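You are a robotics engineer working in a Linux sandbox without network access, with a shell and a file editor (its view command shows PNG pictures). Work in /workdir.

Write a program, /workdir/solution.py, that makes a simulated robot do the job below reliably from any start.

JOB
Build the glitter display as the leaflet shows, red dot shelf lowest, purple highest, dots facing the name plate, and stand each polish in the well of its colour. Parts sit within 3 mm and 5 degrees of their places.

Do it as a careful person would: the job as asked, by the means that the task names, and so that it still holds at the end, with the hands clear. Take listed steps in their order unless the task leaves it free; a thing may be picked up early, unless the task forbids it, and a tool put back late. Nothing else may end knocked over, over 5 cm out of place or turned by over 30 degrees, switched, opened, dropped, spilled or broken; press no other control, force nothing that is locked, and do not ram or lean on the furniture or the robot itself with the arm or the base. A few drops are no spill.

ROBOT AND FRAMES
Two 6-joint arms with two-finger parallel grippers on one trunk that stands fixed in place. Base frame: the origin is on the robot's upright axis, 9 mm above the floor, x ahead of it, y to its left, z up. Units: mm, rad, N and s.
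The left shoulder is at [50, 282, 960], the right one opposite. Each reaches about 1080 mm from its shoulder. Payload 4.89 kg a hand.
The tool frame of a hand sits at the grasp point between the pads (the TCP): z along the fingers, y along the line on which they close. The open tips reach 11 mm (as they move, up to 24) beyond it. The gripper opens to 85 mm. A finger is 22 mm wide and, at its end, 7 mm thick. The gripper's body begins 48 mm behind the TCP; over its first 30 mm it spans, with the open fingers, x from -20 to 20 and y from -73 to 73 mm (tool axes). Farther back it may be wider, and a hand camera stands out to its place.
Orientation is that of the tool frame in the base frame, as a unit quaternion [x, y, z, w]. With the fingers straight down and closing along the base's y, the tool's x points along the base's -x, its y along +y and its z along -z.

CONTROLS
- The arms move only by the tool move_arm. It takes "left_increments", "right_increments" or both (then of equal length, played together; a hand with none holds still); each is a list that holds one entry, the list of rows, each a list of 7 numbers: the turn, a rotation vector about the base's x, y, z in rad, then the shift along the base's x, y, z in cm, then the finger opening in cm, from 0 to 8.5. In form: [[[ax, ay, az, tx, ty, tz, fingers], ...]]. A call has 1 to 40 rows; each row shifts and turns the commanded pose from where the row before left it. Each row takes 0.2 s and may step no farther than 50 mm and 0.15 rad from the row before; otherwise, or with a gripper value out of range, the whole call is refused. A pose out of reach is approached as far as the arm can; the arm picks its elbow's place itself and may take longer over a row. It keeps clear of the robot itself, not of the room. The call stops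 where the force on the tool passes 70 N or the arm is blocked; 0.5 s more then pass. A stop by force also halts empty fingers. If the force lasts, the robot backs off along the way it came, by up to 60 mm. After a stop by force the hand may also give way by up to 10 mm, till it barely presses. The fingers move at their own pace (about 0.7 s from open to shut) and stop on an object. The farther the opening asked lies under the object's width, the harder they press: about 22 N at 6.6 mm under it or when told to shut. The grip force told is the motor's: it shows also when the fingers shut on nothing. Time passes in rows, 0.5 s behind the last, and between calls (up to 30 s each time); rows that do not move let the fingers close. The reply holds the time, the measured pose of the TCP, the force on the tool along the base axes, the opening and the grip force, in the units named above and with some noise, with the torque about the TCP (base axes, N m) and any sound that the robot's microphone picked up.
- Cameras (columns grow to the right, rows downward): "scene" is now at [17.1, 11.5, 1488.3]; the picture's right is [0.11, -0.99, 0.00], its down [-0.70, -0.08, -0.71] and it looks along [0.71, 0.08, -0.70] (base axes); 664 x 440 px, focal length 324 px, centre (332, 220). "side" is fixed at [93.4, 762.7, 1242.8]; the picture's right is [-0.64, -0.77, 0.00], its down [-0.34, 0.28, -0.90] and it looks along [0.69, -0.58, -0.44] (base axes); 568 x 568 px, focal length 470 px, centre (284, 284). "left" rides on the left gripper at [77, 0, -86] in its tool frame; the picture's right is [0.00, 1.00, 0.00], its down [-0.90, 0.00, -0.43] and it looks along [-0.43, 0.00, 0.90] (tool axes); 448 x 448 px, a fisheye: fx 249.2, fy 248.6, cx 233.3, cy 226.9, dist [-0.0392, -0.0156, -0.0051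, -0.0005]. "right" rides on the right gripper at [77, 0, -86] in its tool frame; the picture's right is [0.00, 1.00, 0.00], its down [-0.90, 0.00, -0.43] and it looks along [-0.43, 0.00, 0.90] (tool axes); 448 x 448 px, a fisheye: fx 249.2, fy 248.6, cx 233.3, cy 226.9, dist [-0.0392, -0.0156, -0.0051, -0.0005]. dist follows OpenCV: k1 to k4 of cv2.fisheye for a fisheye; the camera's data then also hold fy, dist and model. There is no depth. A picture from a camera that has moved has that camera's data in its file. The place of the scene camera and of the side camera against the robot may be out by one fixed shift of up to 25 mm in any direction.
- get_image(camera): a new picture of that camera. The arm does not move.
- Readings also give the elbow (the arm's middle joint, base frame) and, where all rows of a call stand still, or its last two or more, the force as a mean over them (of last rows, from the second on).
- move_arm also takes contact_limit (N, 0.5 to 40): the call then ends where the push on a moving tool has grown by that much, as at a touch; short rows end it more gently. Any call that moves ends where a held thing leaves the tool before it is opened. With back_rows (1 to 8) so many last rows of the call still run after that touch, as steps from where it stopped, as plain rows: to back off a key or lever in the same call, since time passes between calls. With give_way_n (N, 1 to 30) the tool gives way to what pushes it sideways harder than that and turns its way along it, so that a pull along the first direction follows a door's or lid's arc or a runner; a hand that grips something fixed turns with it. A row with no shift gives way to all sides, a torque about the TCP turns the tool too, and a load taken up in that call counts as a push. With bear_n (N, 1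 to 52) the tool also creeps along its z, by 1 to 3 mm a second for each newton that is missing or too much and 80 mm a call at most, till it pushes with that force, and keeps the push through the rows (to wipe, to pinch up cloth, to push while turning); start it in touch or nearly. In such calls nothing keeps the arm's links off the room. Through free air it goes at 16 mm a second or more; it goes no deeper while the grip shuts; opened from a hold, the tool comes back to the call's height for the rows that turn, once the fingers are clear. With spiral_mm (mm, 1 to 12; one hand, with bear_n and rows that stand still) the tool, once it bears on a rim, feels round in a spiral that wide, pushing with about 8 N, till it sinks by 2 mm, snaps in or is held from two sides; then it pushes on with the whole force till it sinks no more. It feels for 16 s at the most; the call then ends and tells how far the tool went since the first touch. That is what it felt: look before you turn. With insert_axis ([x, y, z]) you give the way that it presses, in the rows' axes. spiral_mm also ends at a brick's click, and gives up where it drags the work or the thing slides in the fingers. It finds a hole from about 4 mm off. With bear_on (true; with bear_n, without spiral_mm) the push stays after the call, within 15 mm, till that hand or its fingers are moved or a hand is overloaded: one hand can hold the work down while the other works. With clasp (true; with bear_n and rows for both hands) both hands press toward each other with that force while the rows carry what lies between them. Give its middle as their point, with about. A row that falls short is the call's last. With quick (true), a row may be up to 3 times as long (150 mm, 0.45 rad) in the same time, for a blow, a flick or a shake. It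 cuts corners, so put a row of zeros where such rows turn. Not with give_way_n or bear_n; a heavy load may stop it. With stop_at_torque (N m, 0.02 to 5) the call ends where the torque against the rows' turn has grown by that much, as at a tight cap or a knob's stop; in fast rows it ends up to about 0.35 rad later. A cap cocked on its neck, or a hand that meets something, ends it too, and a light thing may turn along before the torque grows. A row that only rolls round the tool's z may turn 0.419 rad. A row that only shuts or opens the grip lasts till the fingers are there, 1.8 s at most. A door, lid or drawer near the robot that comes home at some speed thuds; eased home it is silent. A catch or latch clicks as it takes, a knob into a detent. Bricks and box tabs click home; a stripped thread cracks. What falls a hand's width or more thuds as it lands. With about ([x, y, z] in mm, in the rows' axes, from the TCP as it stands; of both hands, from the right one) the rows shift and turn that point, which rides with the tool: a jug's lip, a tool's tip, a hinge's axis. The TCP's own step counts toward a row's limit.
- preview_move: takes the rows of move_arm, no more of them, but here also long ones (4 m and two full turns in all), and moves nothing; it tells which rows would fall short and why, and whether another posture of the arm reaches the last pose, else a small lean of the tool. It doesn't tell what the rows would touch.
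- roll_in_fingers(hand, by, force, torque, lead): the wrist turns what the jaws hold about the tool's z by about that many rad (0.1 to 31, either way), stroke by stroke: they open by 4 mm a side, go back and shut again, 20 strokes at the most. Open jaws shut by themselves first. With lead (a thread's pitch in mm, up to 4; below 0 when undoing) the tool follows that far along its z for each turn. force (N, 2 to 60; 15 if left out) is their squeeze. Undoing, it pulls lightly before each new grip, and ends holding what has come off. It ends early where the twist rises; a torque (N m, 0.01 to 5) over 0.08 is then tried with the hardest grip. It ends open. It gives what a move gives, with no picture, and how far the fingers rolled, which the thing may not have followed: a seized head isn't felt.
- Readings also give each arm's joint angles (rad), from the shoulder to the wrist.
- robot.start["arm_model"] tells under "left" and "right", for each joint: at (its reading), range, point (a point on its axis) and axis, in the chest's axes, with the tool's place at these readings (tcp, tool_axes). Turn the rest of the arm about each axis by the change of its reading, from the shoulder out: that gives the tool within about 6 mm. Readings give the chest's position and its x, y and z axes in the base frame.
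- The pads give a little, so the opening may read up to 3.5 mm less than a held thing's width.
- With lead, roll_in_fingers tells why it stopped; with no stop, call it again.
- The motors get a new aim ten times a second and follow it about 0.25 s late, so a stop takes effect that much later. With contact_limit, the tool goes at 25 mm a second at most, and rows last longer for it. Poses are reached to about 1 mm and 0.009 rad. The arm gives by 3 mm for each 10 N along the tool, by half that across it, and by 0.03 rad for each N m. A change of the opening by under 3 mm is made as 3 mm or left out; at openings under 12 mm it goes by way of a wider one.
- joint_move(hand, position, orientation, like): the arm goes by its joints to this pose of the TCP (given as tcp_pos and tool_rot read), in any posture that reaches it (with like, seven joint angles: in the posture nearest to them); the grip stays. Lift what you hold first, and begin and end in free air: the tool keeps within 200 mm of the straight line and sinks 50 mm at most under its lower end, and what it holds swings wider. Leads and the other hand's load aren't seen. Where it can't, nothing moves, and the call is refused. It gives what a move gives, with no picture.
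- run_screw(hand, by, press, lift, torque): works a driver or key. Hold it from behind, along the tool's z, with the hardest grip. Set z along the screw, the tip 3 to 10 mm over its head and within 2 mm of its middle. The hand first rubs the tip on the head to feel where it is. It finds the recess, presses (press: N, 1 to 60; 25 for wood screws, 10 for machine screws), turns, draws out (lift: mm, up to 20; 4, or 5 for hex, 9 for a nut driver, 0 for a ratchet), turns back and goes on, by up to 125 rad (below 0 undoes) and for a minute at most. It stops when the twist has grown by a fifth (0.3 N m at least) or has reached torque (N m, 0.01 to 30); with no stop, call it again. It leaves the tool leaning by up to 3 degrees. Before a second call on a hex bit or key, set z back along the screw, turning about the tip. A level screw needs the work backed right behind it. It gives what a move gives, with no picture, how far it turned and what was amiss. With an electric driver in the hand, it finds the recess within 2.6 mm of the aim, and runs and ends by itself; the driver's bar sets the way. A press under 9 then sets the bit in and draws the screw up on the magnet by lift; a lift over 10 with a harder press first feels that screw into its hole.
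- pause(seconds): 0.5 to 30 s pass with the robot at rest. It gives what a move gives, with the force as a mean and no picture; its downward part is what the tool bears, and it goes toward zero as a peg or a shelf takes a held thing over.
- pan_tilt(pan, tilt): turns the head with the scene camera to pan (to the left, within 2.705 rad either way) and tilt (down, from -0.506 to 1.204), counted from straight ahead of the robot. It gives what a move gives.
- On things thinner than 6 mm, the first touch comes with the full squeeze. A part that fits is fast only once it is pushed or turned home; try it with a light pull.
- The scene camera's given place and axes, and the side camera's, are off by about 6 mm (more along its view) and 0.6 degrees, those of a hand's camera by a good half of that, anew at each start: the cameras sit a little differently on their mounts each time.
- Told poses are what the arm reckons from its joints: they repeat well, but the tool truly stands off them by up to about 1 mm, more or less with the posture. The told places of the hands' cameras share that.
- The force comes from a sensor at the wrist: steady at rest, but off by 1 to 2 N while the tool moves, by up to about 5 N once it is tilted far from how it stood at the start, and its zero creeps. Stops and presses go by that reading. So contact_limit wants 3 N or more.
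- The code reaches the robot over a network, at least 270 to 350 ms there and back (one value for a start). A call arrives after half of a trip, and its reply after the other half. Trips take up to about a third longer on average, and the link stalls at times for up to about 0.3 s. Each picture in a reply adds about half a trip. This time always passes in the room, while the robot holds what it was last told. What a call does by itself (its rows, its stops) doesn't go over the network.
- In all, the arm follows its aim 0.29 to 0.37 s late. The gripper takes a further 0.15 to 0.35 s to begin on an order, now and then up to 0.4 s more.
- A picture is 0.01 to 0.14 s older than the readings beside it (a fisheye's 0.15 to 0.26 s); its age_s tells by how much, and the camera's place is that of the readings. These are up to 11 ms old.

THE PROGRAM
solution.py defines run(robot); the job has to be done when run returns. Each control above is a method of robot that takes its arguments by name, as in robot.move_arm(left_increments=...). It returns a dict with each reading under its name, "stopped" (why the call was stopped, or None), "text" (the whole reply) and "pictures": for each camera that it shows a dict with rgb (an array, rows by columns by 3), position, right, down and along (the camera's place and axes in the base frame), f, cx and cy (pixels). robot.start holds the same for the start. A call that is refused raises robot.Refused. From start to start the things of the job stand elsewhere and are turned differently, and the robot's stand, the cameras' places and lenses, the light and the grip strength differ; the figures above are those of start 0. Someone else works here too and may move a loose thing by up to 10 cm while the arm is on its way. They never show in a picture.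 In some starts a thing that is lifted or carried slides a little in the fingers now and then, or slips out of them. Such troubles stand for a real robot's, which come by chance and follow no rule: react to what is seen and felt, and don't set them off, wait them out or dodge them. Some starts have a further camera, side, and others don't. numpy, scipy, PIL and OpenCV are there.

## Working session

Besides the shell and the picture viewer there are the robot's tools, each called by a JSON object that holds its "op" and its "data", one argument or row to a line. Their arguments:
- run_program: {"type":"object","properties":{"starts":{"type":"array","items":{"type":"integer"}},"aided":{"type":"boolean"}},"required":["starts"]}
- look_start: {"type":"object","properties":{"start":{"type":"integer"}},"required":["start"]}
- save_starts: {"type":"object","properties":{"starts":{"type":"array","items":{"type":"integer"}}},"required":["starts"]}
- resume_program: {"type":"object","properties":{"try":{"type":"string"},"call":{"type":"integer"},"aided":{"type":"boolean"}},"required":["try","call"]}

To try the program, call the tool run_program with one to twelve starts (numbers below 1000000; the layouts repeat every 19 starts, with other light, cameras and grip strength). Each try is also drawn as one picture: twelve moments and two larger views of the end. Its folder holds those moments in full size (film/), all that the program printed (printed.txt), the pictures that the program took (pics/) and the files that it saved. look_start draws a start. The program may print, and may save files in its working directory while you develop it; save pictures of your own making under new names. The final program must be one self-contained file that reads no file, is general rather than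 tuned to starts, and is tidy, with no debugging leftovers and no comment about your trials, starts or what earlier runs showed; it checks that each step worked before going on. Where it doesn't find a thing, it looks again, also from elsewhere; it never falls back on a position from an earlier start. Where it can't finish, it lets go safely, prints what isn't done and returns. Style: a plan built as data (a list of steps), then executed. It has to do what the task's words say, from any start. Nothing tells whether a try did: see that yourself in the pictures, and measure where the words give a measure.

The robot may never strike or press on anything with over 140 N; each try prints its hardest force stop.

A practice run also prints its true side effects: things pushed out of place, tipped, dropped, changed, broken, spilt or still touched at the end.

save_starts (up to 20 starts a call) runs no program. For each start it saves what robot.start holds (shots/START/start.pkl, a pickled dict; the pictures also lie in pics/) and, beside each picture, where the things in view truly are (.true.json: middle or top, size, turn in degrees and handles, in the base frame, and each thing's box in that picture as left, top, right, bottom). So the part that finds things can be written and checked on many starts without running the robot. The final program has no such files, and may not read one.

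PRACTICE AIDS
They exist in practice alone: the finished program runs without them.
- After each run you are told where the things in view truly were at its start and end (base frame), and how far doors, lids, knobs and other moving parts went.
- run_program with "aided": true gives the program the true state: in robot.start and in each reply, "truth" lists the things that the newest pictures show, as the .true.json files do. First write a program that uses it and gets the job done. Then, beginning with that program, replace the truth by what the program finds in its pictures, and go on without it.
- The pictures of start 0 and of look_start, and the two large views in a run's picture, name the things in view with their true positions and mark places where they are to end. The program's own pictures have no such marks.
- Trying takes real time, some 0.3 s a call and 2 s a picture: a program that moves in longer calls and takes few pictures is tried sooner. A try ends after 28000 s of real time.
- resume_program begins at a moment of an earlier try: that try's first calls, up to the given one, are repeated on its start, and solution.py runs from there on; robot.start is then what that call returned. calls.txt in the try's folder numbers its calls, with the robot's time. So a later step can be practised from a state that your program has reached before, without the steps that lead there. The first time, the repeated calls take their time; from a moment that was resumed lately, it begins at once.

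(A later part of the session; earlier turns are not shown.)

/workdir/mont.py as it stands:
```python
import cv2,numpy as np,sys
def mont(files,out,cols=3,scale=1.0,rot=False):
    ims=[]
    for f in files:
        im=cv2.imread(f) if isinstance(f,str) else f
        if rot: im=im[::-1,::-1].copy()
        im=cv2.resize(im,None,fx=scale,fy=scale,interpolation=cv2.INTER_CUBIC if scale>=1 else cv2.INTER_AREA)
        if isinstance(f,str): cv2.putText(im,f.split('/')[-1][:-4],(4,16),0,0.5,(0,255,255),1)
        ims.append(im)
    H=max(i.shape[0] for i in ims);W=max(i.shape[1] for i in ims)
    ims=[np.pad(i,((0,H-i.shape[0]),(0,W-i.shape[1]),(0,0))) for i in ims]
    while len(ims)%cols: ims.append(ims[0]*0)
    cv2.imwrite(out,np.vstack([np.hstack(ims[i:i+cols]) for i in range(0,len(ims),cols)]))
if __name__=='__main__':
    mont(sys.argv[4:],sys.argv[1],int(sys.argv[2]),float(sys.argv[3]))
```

View /workdir/pics/a.png

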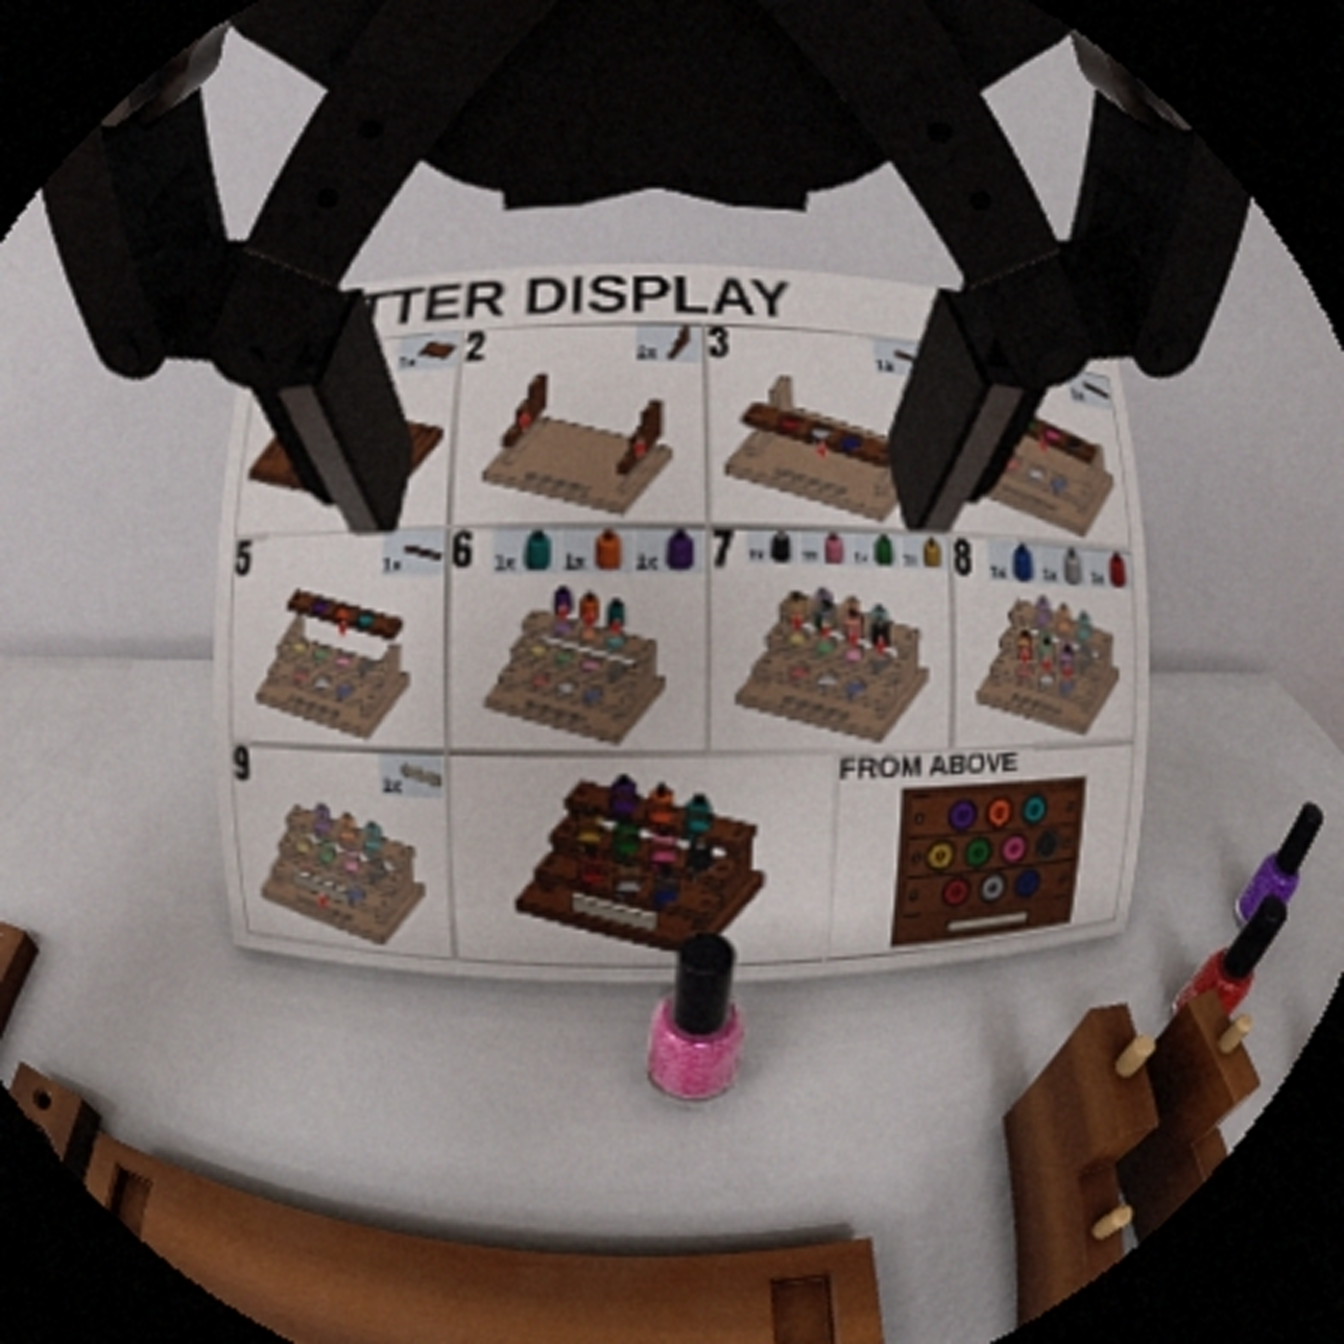

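View /workdir/pics/b.png

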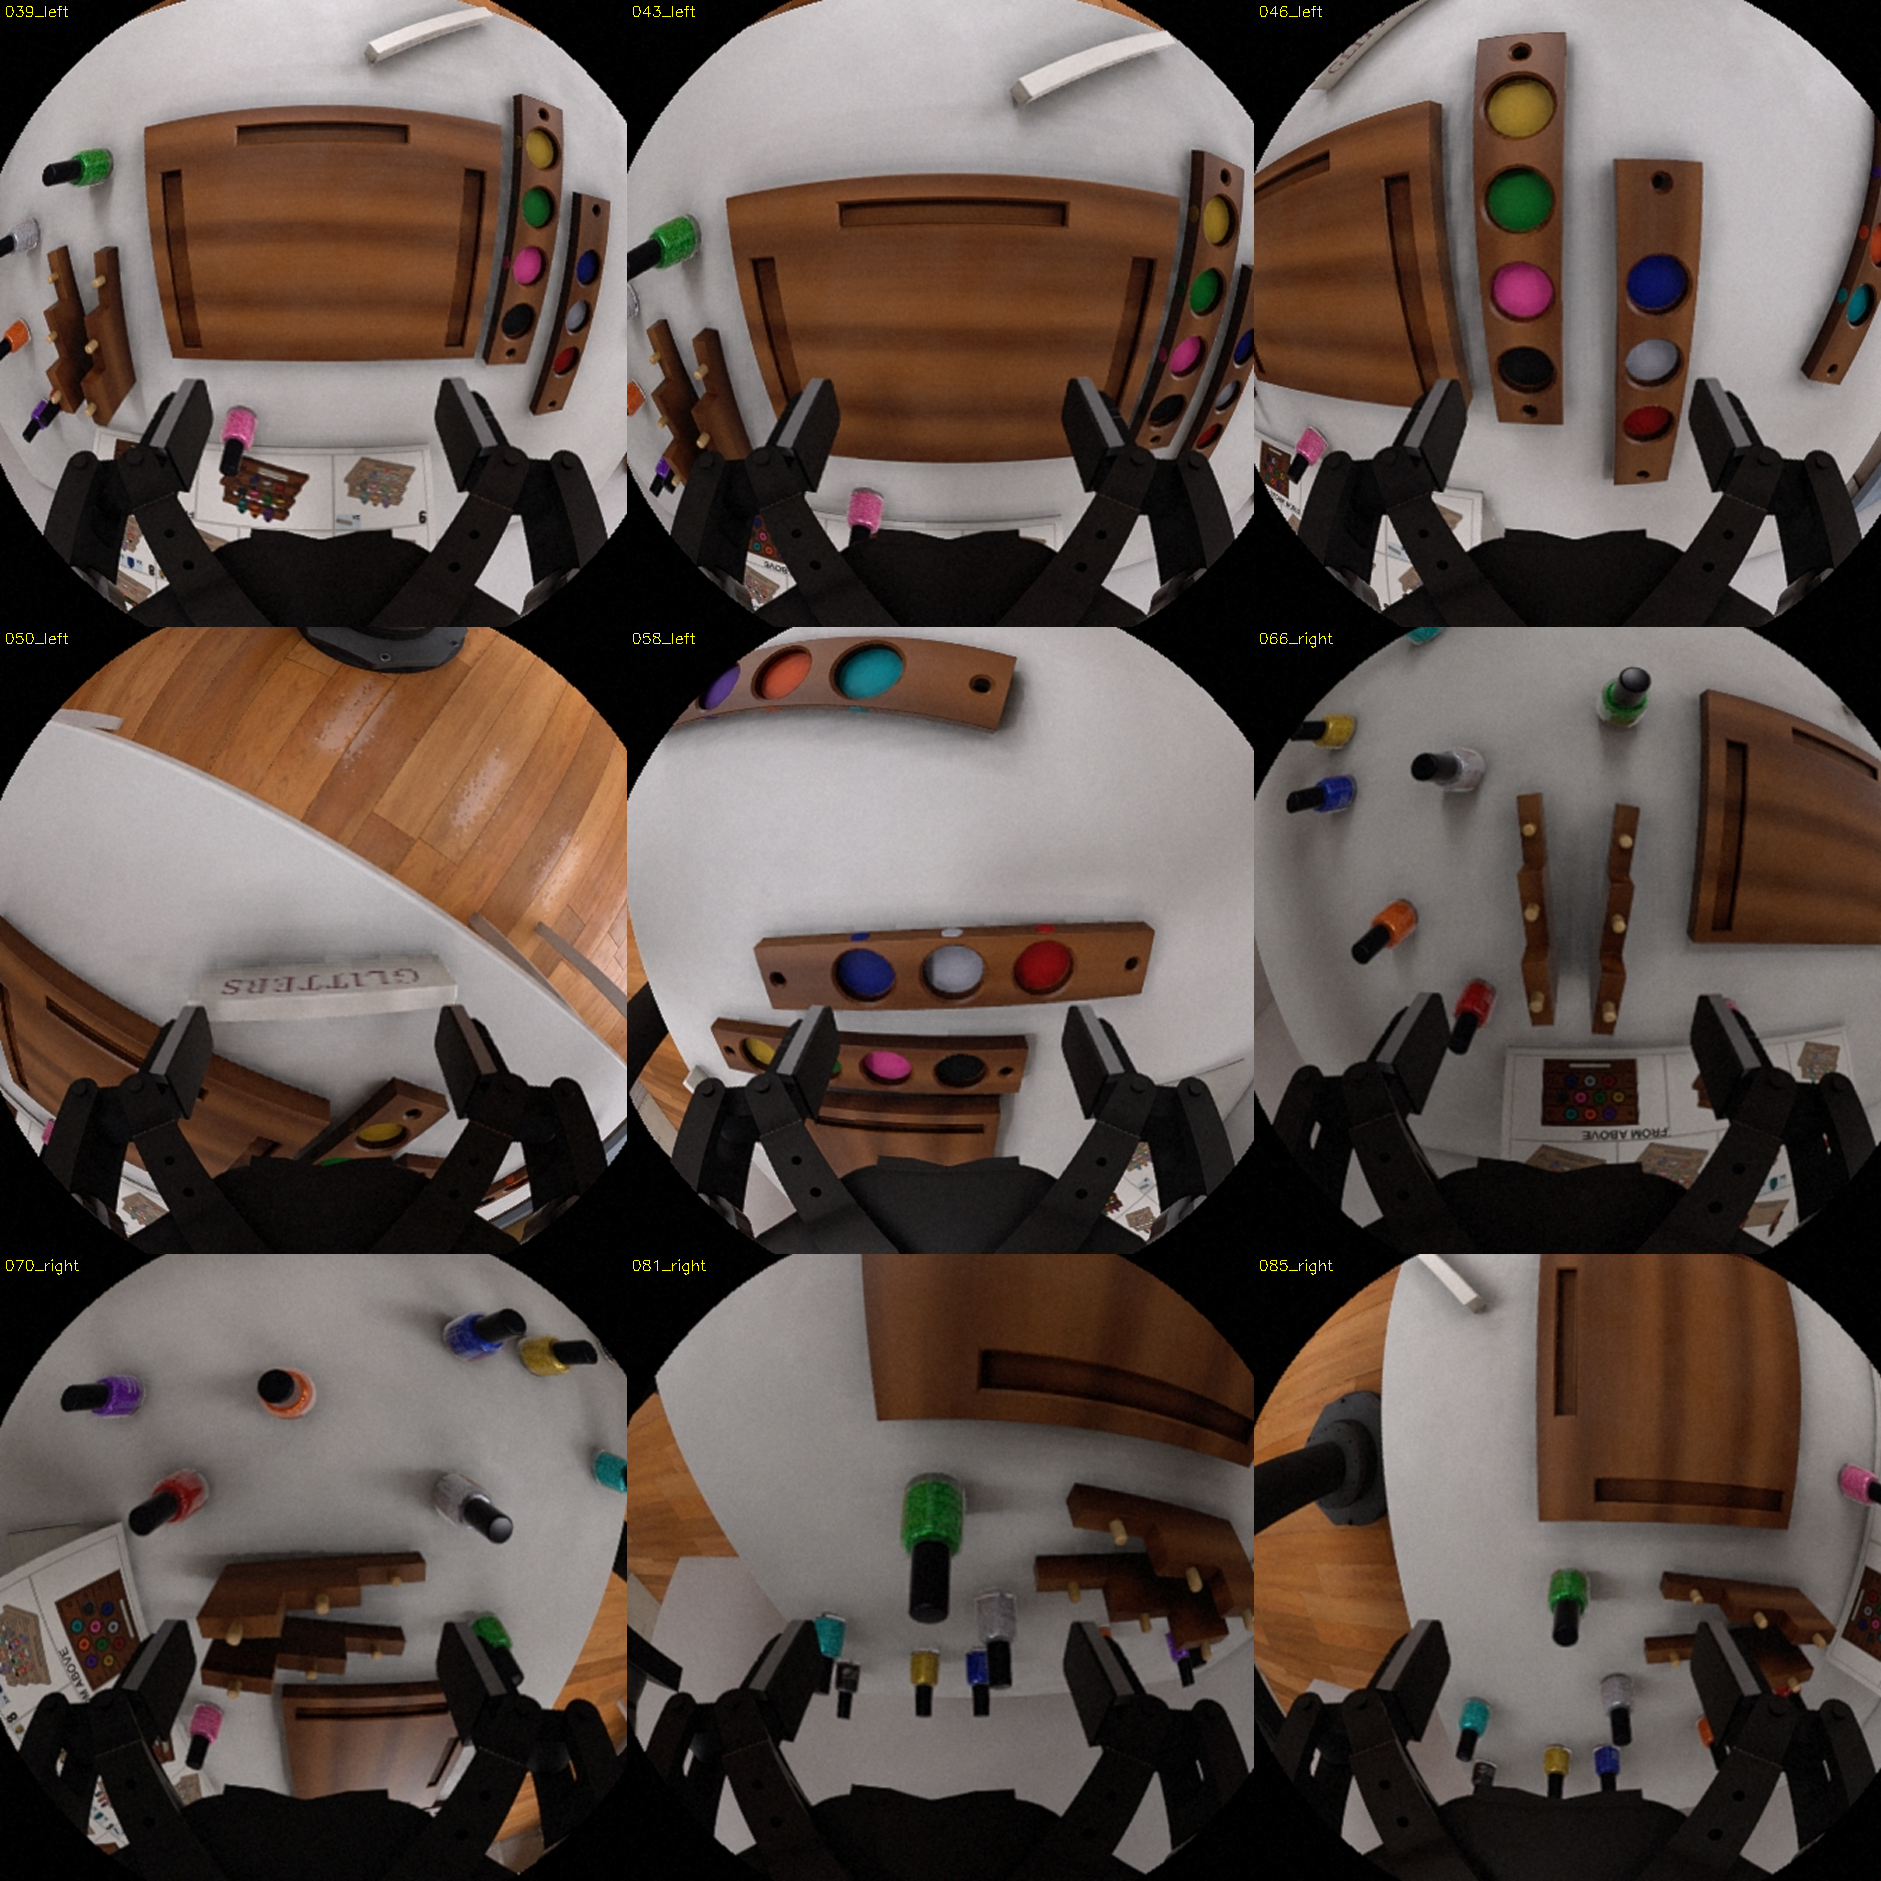

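```bash
cd /workdir
cat > vis0.py <<'E'
import numpy as np, cv2, json
def load(f):
    c=json.load(open(f+'.json')); c={k:(np.array(v) if isinstance(v,list) else v) for k,v in c.items()}; c['rgb']=cv2.imread(f+'.png')[:,:,::-1].copy(); return c
def proj(c,P):
    R=np.array([c['right'],c['down'],c['along']]); q=(P-c['position'])@R.T
    if c.get('model')=='fisheye':
        r=np.hypot(q[...,0],q[...,1])+1e-9; t=np.arctan2(r,q[...,2]); k=c['dist']; t2=t*t
        d=t*(1+t2*(k[0]+t2*(k[1]+t2*(k[2]+t2*k[3]))))/r
        return np.stack([c['cx']+c['f']*d*q[...,0],c['cy']+c['fy']*d*q[...,1]],-1)
    return np.stack([c['cx']+c['f']*q[...,0]/q[...,2],c['cy']+c['f']*q[...,1]/q[...,2]],-1)
def plane(c,o,a,b,ra,rb,s,grid=10):
    A,B=np.meshgrid(np.arange(ra[0],ra[1],1/s),np.arange(rb[1],rb[0],-1/s))
    P=np.array(o)+A[...,None]*np.array(a)+B[...,None]*np.array(b)
    uv=proj(c,P).astype(np.float32)
    im=cv2.remap(c['rgb'][:,:,::-1].copy(),uv[...,0],uv[...,1],cv2.INTER_CUBIC)
    im=(255*(im/255.)**0.7).astype(np.uint8)
    for x in range(int(np.ceil(ra[0]/grid))*grid,int(ra[1]),grid):
        for y in range(int(np.ceil(rb[0]/grid))*grid,int(rb[1]),grid):
            cv2.circle(im,(int((x-ra[0])*s),int((rb[1]-y)*s)),2 if x%50==0 and y%50==0 else 1,(0,255,0) if x and y else (255,0,0),-1)
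    return im
E
python3 -c "
from vis0 import *
from mont import mont
P='runs/002_start0/pics/'
def ax(d): d=np.radians(d); return (np.cos(d),np.sin(d),0),(-np.sin(d),np.cos(d),0)
a=plane(load(P+'039_left'),(855,115,753),*ax(-90),(-150,150),(-110,110),3)
b=np.vstack([plane(load(P+'046_left'),(844,298,747),*ax(-1),(-150,150),(-36,36),3),plane(load(P+'058_left'),(921,379,747),*ax(-178),(-150,150),(-36,36),3),plane(load(P+'046_left'),(921,379,747),*ax(-178),(-150,150),(-36,36),3)])
x,y=ax(-86)
c=plane(load(P+'070_right'),np.array((918,-143,731))+8*np.array(x),y,(0,0,1),(-90,90),(-10,140),4)
d=plane(load(P+'081_right'),(773,-83,731),(1,0,0),(0,0,1),(-60,60),(-25,110),4.5)
mont([a,b,c,d],'pics/a.png',2)
"
python3 -c "
import pickle
for s in range(19):
    d=pickle.load(open(f'/workdir/shots/{s}/start.pkl','rb'))
    p=d['pictures']
    print(s,p['scene']['f'],p['scene']['rgb'].shape,[(p[h]['f'],p[h]['fy'],p[h]['cx'],p[h]['cy'],list(map(float,p[h]['dist'])),p[h]['rgb'].shape[0]) for h in ('left',)],p['right']['f'],p['right']['cx'],(p['left']['position']-d['left_tcp_pos']).round(1),d['arm_model']['left']['point'][0])
"; pip list 2>/dev/null | head -40
```

```text
0 324.5 (440, 664, 3) [(249.2, 248.6, 233.3, 226.9, [-0.0392, -0.0156, -0.0051, -0.0005], 448)] 249.2 233.3 [-77.1  -0.3  86.5] [60.0, 420.0, 0.0]
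1 320.8 (440, 664, 3) [(249.2, 248.6, 233.3, 226.9, [-0.0392, -0.0156, -0.0051, -0.0005], 448)] 249.2 233.3 [-77.3  -0.5  86.6] [60.0, 420.0, 0.0]
2 248.5 (440, 664, 3) [(249.2, 248.6, 233.3, 226.9, [-0.0392, -0.0156, -0.0051, -0.0005], 448)] 249.2 233.3 [-77.5  -0.1  86.8] [60.0, 420.0, 0.0]
3 298.1 (440, 664, 3) [(249.2, 248.6, 233.3, 226.9, [-0.0392, -0.0156, -0.0051, -0.0005], 448)] 249.2 233.3 [-77.2  -0.4  86.5] [60.0, 420.0, 0.0]
4 273.7 (440, 664, 3) [(249.2, 248.6, 233.3, 226.9, [-0.0392, -0.0156, -0.0051, -0.0005], 448)] 249.2 233.3 [-77.2  -0.2  86.7] [60.0, 420.0, 0.0]
5 279.6 (440, 664, 3) [(249.2, 248.6, 233.3, 226.9, [-0.0392, -0.0156, -0.0051, -0.0005], 448)] 249.2 233.3 [-77.3  -0.1  86.7] [60.0, 420.0, 0.0]
6 311.2 (440, 664, 3) [(249.2, 248.6, 233.3, 226.9, [-0.0392, -0.0156, -0.0051, -0.0005], 448)] 249.2 233.3 [-77.2  -0.3  86.6] [60.0, 420.0, 0.0]
7 281.6 (440, 664, 3) [(249.2, 248.6, 233.3, 226.9, [-0.0392, -0.0156, -0.0051, -0.0005], 448)] 249.2 233.3 [-77.2  -0.2  87. ] [60.0, 420.0, 0.0]
8 287.3 (440, 664, 3) [(249.2, 248.6, 233.3, 226.9, [-0.0392, -0.0156, -0.0051, -0.0005], 448)] 249.2 233.3 [-77.1  -0.4  86.6] [60.0, 420.0, 0.0]
9 334.7 (440, 664, 3) [(249.2, 248.6, 233.3, 226.9, [-0.0392, -0.0156, -0.0051, -0.0005], 448)] 249.2 233.3 [-77.2  -0.3  86.4] [60.0, 420.0, 0.0]
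10 285.8 (440, 664, 3) [(249.2, 248.6, 233.3, 226.9, [-0.0392, -0.0156, -0.0051, -0.0005], 448)] 249.2 233.3 [-77.2   0.   86.5] [60.0, 420.0, 0.0]
11 337.4 (440, 664, 3) [(249.2, 248.6, 233.3, 226.9, [-0.0392, -0.0156, -0.0051, -0.0005], 448)] 249.2 233.3 [-77.4  -0.2  86.6] [60.0, 420.0, 0.0]
12 253.1 (440, 664, 3) [(249.2, 248.6, 233.3, 226.9, [-0.0392, -0.0156, -0.0051, -0.0005], 448)] 249.2 233.3 [-77.3  -0.6  86.5] [60.0, 420.0, 0.0]
13 249.2 (440, 664, 3) [(249.2, 248.6, 233.3, 226.9, [-0.0392, -0.0156, -0.0051, -0.0005], 448)] 249.2 233.3 [-77.4  -0.2  86.6] [60.0, 420.0, 0.0]
14 299.4 (440, 664, 3) [(249.2, 248.6, 233.3, 226.9, [-0.0392, -0.0156, -0.0051, -0.0005], 448)] 249.2 233.3 [-77.2  -0.5  86.5] [60.0, 420.0, 0.0]
15 253.4 (440, 664, 3) [(249.2, 248.6, 233.3, 226.9, [-0.0392, -0.0156, -0.0051, -0.0005], 448)] 249.2 233.3 [-77.   -0.2  86.7] [60.0, 420.0, 0.0]
16 303.4 (440, 664, 3) [(249.2, 248.6, 233.3, 226.9, [-0.0392, -0.0156, -0.0051, -0.0005], 448)] 249.2 233.3 [-77.   -0.4  86.5] [60.0, 420.0, 0.0]
17 276.2 (440, 664, 3) [(249.2, 248.6, 233.3, 226.9, [-0.0392, -0.0156, -0.0051, -0.0005], 448)] 249.2 233.3 [-77.3  -0.5  86.4] [60.0, 420.0, 0.0]
18 325.2 (440, 664, 3) [(249.2, 248.6, 233.3, 226.9, [-0.0392, -0.0156, -0.0051, -0.0005], 448)] 249.2 233.3 [-77.3  -0.1  86.5] [60.0, 420.0, 0.0]
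```

View /workdir/pics/a.png

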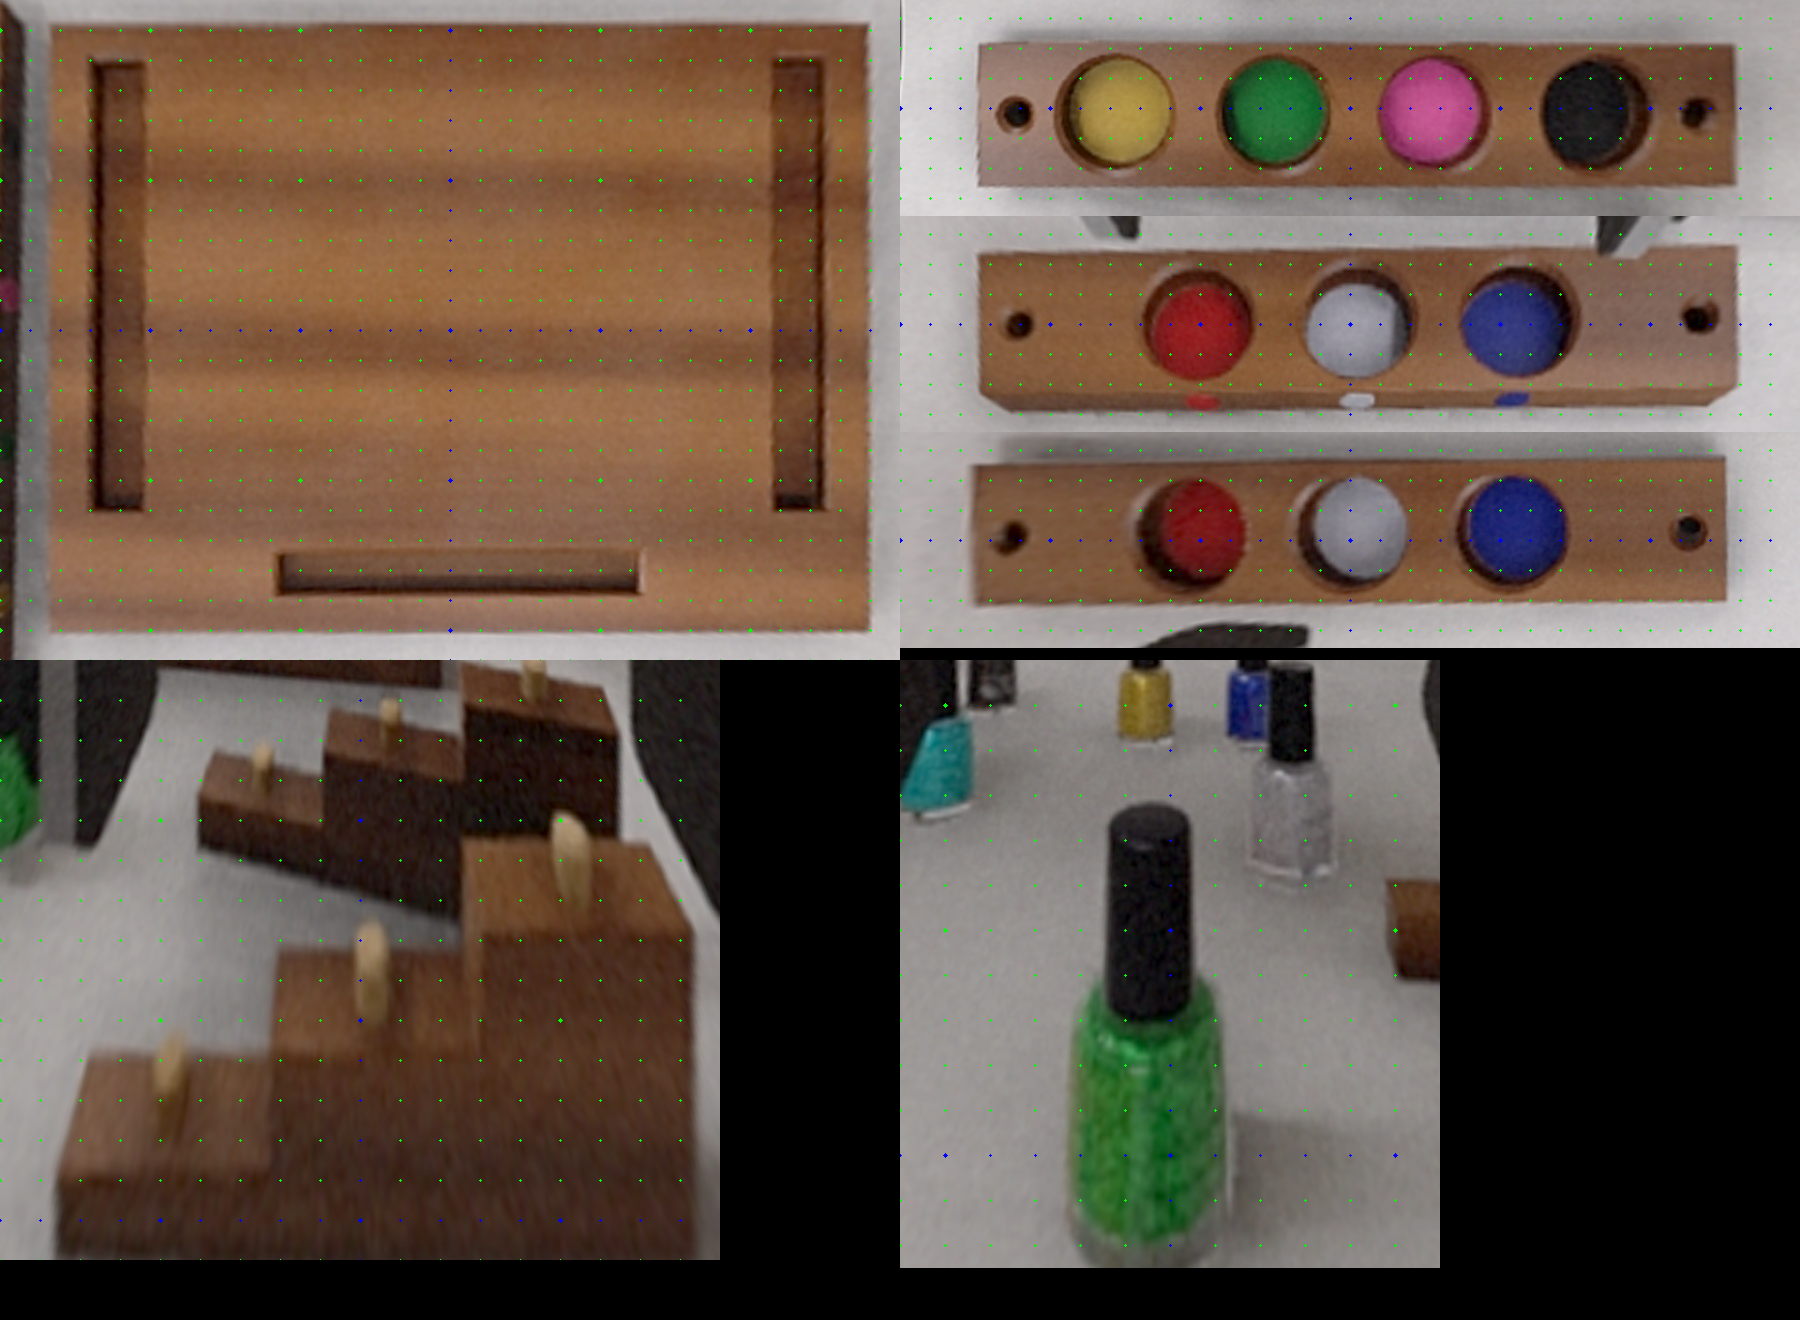

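```bash
cd /workdir && cat > exp_head.py <<'E'
import numpy as np, pickle, time
from scipy.spatial.transform import Rotation as Rot
np.set_printoptions(suppress=True,linewidth=200)
DOWN=Rot.from_quat([0,1,0,0])
def ori(yaw,pitch=0,roll=0): return Rot.from_euler('z',yaw,degrees=True)*Rot.from_euler('y',-pitch,degrees=True)*Rot.from_euler('x',roll,degrees=True)*DOWN
class X:
    def __init__(s,robot): s.robot=robot; s.r=dict(robot.start); s.log=[]; s.g={'left':8.5,'right':8.5}; s.truth=robot.start.get('truth')
    def pose(s,h): return np.array(s.r[h+'_tcp_pos']),Rot.from_quat(s.r[h+'_tool_rot'])
    def rows(s,h,rows,tag='',**kw):
        r=s.robot.move_arm(**{h+'_increments':[rows]},**kw); s.r.update(r)
        ex={k:v for k,v in r.items() if k not in s.robot.start and 'joints allow' not in k}
        print(tag,h,r[h+'_tcp_pos'],r[h+'_tool_rot'],'F',r[h+'_ft_force'],'open',r[h+'_opening'],r[h+'_grip_force'],r['stopped'],r['t'],ex)
        return r
    def goto(s,h,p,R=None,g=None,step=40,**kw):
        if g is not None: s.g[h]=g
        p0,R0=s.pose(h); dp=np.array(p)-p0; dr=(R*R0.inv()).as_rotvec() if R is not None else np.zeros(3)
        n=int(max(np.ceil(np.linalg.norm(dp)/step),np.ceil(np.linalg.norm(dr)/0.14),1))
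        return s.rows(h,[[*map(float,dr/n),*map(float,dp/n/10),s.g[h]]]*n,tag=str(np.round(p,1)),**kw)
    def by(s,h,d,**kw): return s.goto(h,s.pose(h)[0]+d,**kw)
    def grip(s,h,g): s.g[h]=g; return s.rows(h,[[0,0,0,0,0,0,g]],tag='grip')
    def snap(s,h,tag='',pause=True,show=None):
        if pause: s.r.update(s.robot.pause(seconds=0.5))
        r=s.robot.get_image(camera=h); s.log.append(dict(tag=tag,hand=h,pic=r['pictures'][h],truth=r.get('truth'),read={k:v for k,v in s.r.items() if k not in('pictures','truth','text')}))
        if show: print('   TRUTH',[(t['name'],t['centre'],t['yaw'],t['tilt'],t['foot_top_z']) for t in r['truth'] if any(w in t['name'] for w in show)], s.r.get(h+'_tcp_pos'),s.r.get(h+'_ft_force'))
        return r
    def camat(s,h,c,R,tag='cal'):
        s.goto(h,np.array(c)-R.apply([77,0,-86]),R); s.snap(h,tag)
E
cat exp_head.py > solution.py; cat >> solution.py <<'E'
def run(robot):
    x=X(robot)
    try: main(x)
    finally: pickle.dump(x.log,open('log.pkl','wb'))
def main(x):
    L,Rr='left','right'
    R=ori(0)
    x.goto(L,[820,115,900],R); x.snap(L,'nopause',pause=False); x.snap(L,'cal')
    print(x.r['left_tcp_pos'])
    for i in range(3): x.goto(L,[820,115,900],R)
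    for i in range(2): x.rows(L,[[0,0,0,0,0,0,8.5]],tag='zero')
    for i in range(3): x.rows(L,[[0,0,0,0.03,0,0,8.5]],tag='+0.3')
    x.camat(L,[850,40,980],ori(80)); x.camat(L,[760,115,980],ori(0)); x.camat(L,[850,200,980],ori(-90));x.camat(L,[900,130,960],ori(-170));x.camat(L,[850,330,940],ori(-90,30)); x.camat(L,[640,115,930],ori(0,30))
    x.goto(L,[760,470,900],ori(0)); x.goto(L,[760,470,800],ori(0))
    for g in (8.5,6,4.8,3.5,1.8,0): x.grip(L,g); x.snap(L,'finger')
    x.by(L,[0,0,-70],contact_limit=4,step=5); x.snap(L,'touch'); print(x.r['left_tcp_pos'],x.r['left_ft_force']); x.by(L,[0,0,20])
    for g in (1.8,3.5,4.8,6,8.5):
        x.grip(L,g); x.by(L,[0,0,-40],contact_limit=4,step=2); x.by(L,[0,0,10])
    x.by(L,[0,0,130],g=4)
    # name plate
    x.goto(L,[673,200,860],ori(-56)); x.goto(L,[673,200,768],ori(-56)); x.snap(L,'plate pre'); x.grip(L,0); x.by(L,[0,0,80]); x.snap(L,'plate held',show=['plate'])
    x.goto(L,[775,115,800],ori(-90)); x.goto(L,[775,115,796],ori(-90)); x.snap(L,'plate over',show=['plate','plinth'])
    x.by(L,[0,0,-25],contact_limit=8,step=2); x.snap(L,'plate in',show=['plate','plinth'])
    for i in range(6): x.by(L,[-1,0,0])
    x.by(L,[-6,0,0],step=1,contact_limit=25); x.snap(L,'plate pulled',show=['plate','plinth'])
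    x.goto(L,[775,115,x.pose(L)[0][2]],step=2)
    x.grip(L,3); x.by(L,[0,0,100]); x.snap(L,'plate done',show=['plate','plinth'])
    x.goto(L,[600,400,1000],ori(0))
    # polish
    x.goto(Rr,[773,-83,900],ori(0),g=4.5); x.snap(Rr,'bottle'); x.goto(Rr,[773,-83,812],ori(0)); x.snap(Rr,'bottle'); x.grip(Rr,0); x.snap(Rr,'bottle gripped',show=['green']); x.by(Rr,[0,0,120]); x.snap(Rr,'bottle held',show=['green'])
    x.goto(Rr,[700,0,1000],ori(0)); x.camat(L,[700,200,930],ori(-90,64),'bottle side'); 
    x.goto(Rr,[700,0,1000],ori(0,80)); x.snap(Rr,'bottle held',show=['green']); x.snap(L,'bottle side'); x.goto(Rr,[700,0,1000],ori(0)); x.snap(Rr,'bottle held',show=['green'])
    x.goto(Rr,[773,-83,900],ori(0)); x.goto(Rr,[773,-83,820],ori(0)); x.by(Rr,[0,0,-20],contact_limit=4,step=2); x.grip(Rr,4); x.by(Rr,[0,0,80]);x.snap(Rr,'bottle',show=['green'])
    # cheek
    x.goto(Rr,[926,-88,880],ori(-7,15)); x.snap(Rr,'cheek');x.goto(Rr,[926,-88,775],ori(-7,15)); x.snap(Rr,'cheek'); x.grip(Rr,0); x.snap(Rr,'cheek gripped',show=['cheek']); x.by(Rr,[0,0,110]); x.snap(Rr,'cheek held',show=['cheek'])
    x.goto(Rr,[700,0,950],ori(0,15)); x.snap(L,'cheek side',show=['cheek']); x.snap(Rr,'cheek held')
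    x.goto(L,[600,400,1000],ori(0))
    x.goto(Rr,[871,2,880],ori(0,15)); x.snap(Rr,'cheek over'); x.goto(Rr,[871,2,805],ori(0,15)); x.goto(Rr,[871,2,802],ori(0,15)); x.snap(Rr,'cheek over',show=['cheek','plinth'])
    x.by(Rr,[0,0,-25],contact_limit=8,step=2); x.snap(Rr,'cheek in',show=['cheek','plinth'])
    x.rows(Rr,[[0,0,0,0,0,0,0]]*3,bear_n=10,spiral_mm=4,insert_axis=[0,0,-1]); x.snap(Rr,'cheek in',show=['cheek','plinth'])
    x.grip(Rr,3.5); x.by(Rr,[0,0,100]); x.snap(Rr,'cheek done',show=['cheek','plinth'])
    x.grip(Rr,8.5)
    x.camat(Rr,[760,60,990],ori(0)); x.camat(Rr,[820,-40,990],ori(90)); x.camat(Rr,[860,0,990],ori(170));x.camat(Rr,[820,-120,980],ori(90,30));x.camat(Rr,[640,60,940],ori(0,30));x.camat(Rr,[800,150,990],ori(-90))
E
```

```text
(no output)
```

{"op": "run_program", "data": {
  "starts": [0],
  "aided": true
}}

```text
start 0: the program ran to its end; ended at 283 s after 185 calls; force stops 0; side effects: none; picture: runs/003_start0/film.png
truly, at the start (base frame, mm): display plinth middle [855.0, 115.0, 742.0], turned -90.0 degrees; stepped cheek middle [926.0, -88.0, 777.0], turned -97.0 degrees; stepped cheek middle [918.0, -143.0, 777.0], turned -86.0 degrees; name plate middle [673.0, 200.0, 746.0], turned 124.0 degrees; ruby red glitter nail polish middle [1018.0, -206.0, 758.0], turned 0.0 degrees; frost silver glitter nail polish middle [820.0, -200.0, 758.0], turned 138.0 degrees; deep navy glitter nail polish middle [816.0, -323.0, 758.0], turned -52.0 degrees; red dot shelf middle [921.0, 379.0, 739.0], turned -178.0 degrees; old gold glitter nail polish middle [753.0, -325.0, 758.0], turned -86.0 degrees; fern green glitter nail polish middle [773.0, -83.0, 758.0], turned 140.0 degrees; rose pink glitter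 nail polish middle [1041.0, 29.0, 758.0], turned -2.0 degrees; coal black glitter nail polish middle [648.0, -376.0, 758.0], turned -31.0 degrees; gold dot shelf middle [844.0, 298.0, 739.0], turned -1.0 degrees; grape purple glitter nail polish middle [1066.0, -288.0, 758.0], turned -56.0 degrees; blaze orange glitter nail polish middle [939.0, -270.0, 758.0], turned 73.0 degrees; lagoon teal glitter nail polish middle [665.0, -244.0, 758.0], turned -19.0 degrees
truly, at the end (base frame, mm): display plinth middle [854.0, 113.0, 742.0], turned -91.0 degrees; stepped cheek middle [867.0, 0.0, 791.0], turned -91.0 degrees; stepped cheek middle [918.0, -143.0, 777.0], turned -86.0 degrees; name plate middle [772.0, 115.0, 760.0], turned 89.0 degrees; ruby red glitter nail polish middle [1018.0, -206.0, 758.0], turned 0.0 degrees; frost silver glitter nail polish middle [820.0, -200.0, 758.0], turned 138.0 degrees; deep navy glitter nail polish middle [816.0, -323.0, 758.0], turned -52.0 degrees; red dot shelf middle [921.0, 379.0, 739.0], turned -178.0 degrees; old gold glitter nail polish middle [753.0, -325.0, 758.0], turned -86.0 degrees; fern green glitter nail polish middle [772.0, -83.0, 758.0], turned 141.0 degrees; rose pink glitter nail polish middle [1041.0, 29.0, 758.0], turned -2.0 degrees; coal black glitter nail polish middle [648.0, -376.0, 758.0], turned -31.0 degrees; gold dot shelf middle [844.0, 298.0, 739.0], turned -1.0 degrees; grape purple glitter nail polish middle [1066.0, -288.0, 758.0], turned -56.0 degrees; blaze orange glitter nail polish middle [939.0, -270.0, 758.0], turned 73.0 degrees; lagoon teal glitter nail polish middle [665.0, -244.0, 758.0], turned -19.0 degrees
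.0, 845.0]), ('stepped cheek', [918.0, -143.0, 777.0], -86.0, 0, [731.0, 822.0])] [870.3, 1.2, 795.1] [-0.4, -0.2, -0.2]
 right [868.0, -1.1, 787.9] [0.007, 0.991, 0.005, 0.135] F [0.3, 0.0, 0.9] open 16.0 22.0 stopped in row 3 (right hand): it sank and bears again, or is held from two sides; the commanded pose is now the measured one 244.5 {'left_mean force': [-0.06, -0.29, 0.96], 'right_mean force': [0.38, 0.12, 7.82], 'the right tool went since the first touch': [-2.3, -2.8, -5.0], 'stopped in row 3 (right hand)': 'it sank and bears again, or is held from two sides; the commanded pose is now the measured one'}
   TRUTH [('display plinth', [854.0, 113.0, 742.0], -91.0, 0, [731.0, 753.0]), ('stepped cheek', [867.0, -1.0, 791.0], -91.0, 1, [745.0, 836.0]), ('stepped cheek', [918.0, -143.0, 777.0], -86.0, 0, [731.0, 822.0])] [868.0, -0.8, 787.9] [0.4, 0.0, -0.1]
grip right [868.1, -0.8, 787.9] [0.007, 0.991, 0.006, 0.135] F [0.4, 0.4, 0.6] open 35.2 0.1 None 248.0 {'left_mean force': [-0.16, -0.32, 1.02], 'right_mean force': [0.31, 0.48, 0.52]}
[868.1  -0.8 887.9] right [868.2, -0.8, 888.0] [0.007, 0.991, 0.006, 0.135] F [-0.6, 0.5, 0.4] open 35.2 0.0 None 249.7 {}
   TRUTH [('display plinth', [854.0, 113.0, 742.0], -91.0, 0, [731.0, 753.0]), ('stepped cheek', [867.0, 0.0, 791.0], -91.0, 0, [745.0, 836.0]), ('stepped cheek', [918.0, -143.0, 777.0], -86.0, 0, [731.0, 822.0])] [868.3, -0.8, 887.8] [-0.4, 0.3, 0.5]
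grip right [868.3, -0.8, 887.9] [0.007, 0.991, 0.006, 0.135] F [-0.5, 0.2, 0.2] open 85.2 0.1 None 253.6 {'left_mean force': [0.14, -0.21, 0.88], 'right_mean force': [-0.38, 0.31, 0.19]}
[837.  60. 904.] right [839.0, 54.9, 903.0] [-0.002, 1.0, 0.001, 0.016] F [0.5, -0.1, -0.1] open 85.2 0.1 None 255.1 {'right hand out of reach, approached as far as the arm can': 'row 2 (row 2: joint 3 at its end (1 is at the shoulder); short by 6.0 mm and 0.017 rad)'}
[820.  37. 904.] right [819.5, 37.0, 903.0] [-0.707, 0.708, 0.001, 0.0] F [0.6, 0.4, 0.6] open 85.2 0.0 None 260.4 {}
[784.2  13.4 904. ] right [784.1, 13.5, 904.1] [0.996, -0.086, 0.0, 0.0] F [0.5, 0.2, -0.1] open 85.2 0.1 None 265.4 {}
[820.  -10.3 944. ] right [820.6, -10.7, 944.3] [-0.682, 0.685, 0.182, 0.181] F [1.0, -0.2, 0.8] open 85.2 0.0 None 270.5 {}
[749.7  60.  904. ] right [749.6, 60.1, 904.7] [-0.001, 0.966, -0.001, 0.259] F [-0.1, 0.4, 1.6] open 85.2 0.0 None 275.8 {}
[800.  73. 904.] right [799.9, 73.3, 903.2] [0.71, 0.705, 0.001, -0.001] F [0.3, 0.4, -0.7] open 85.2 0.0 None 281.3 {}
```

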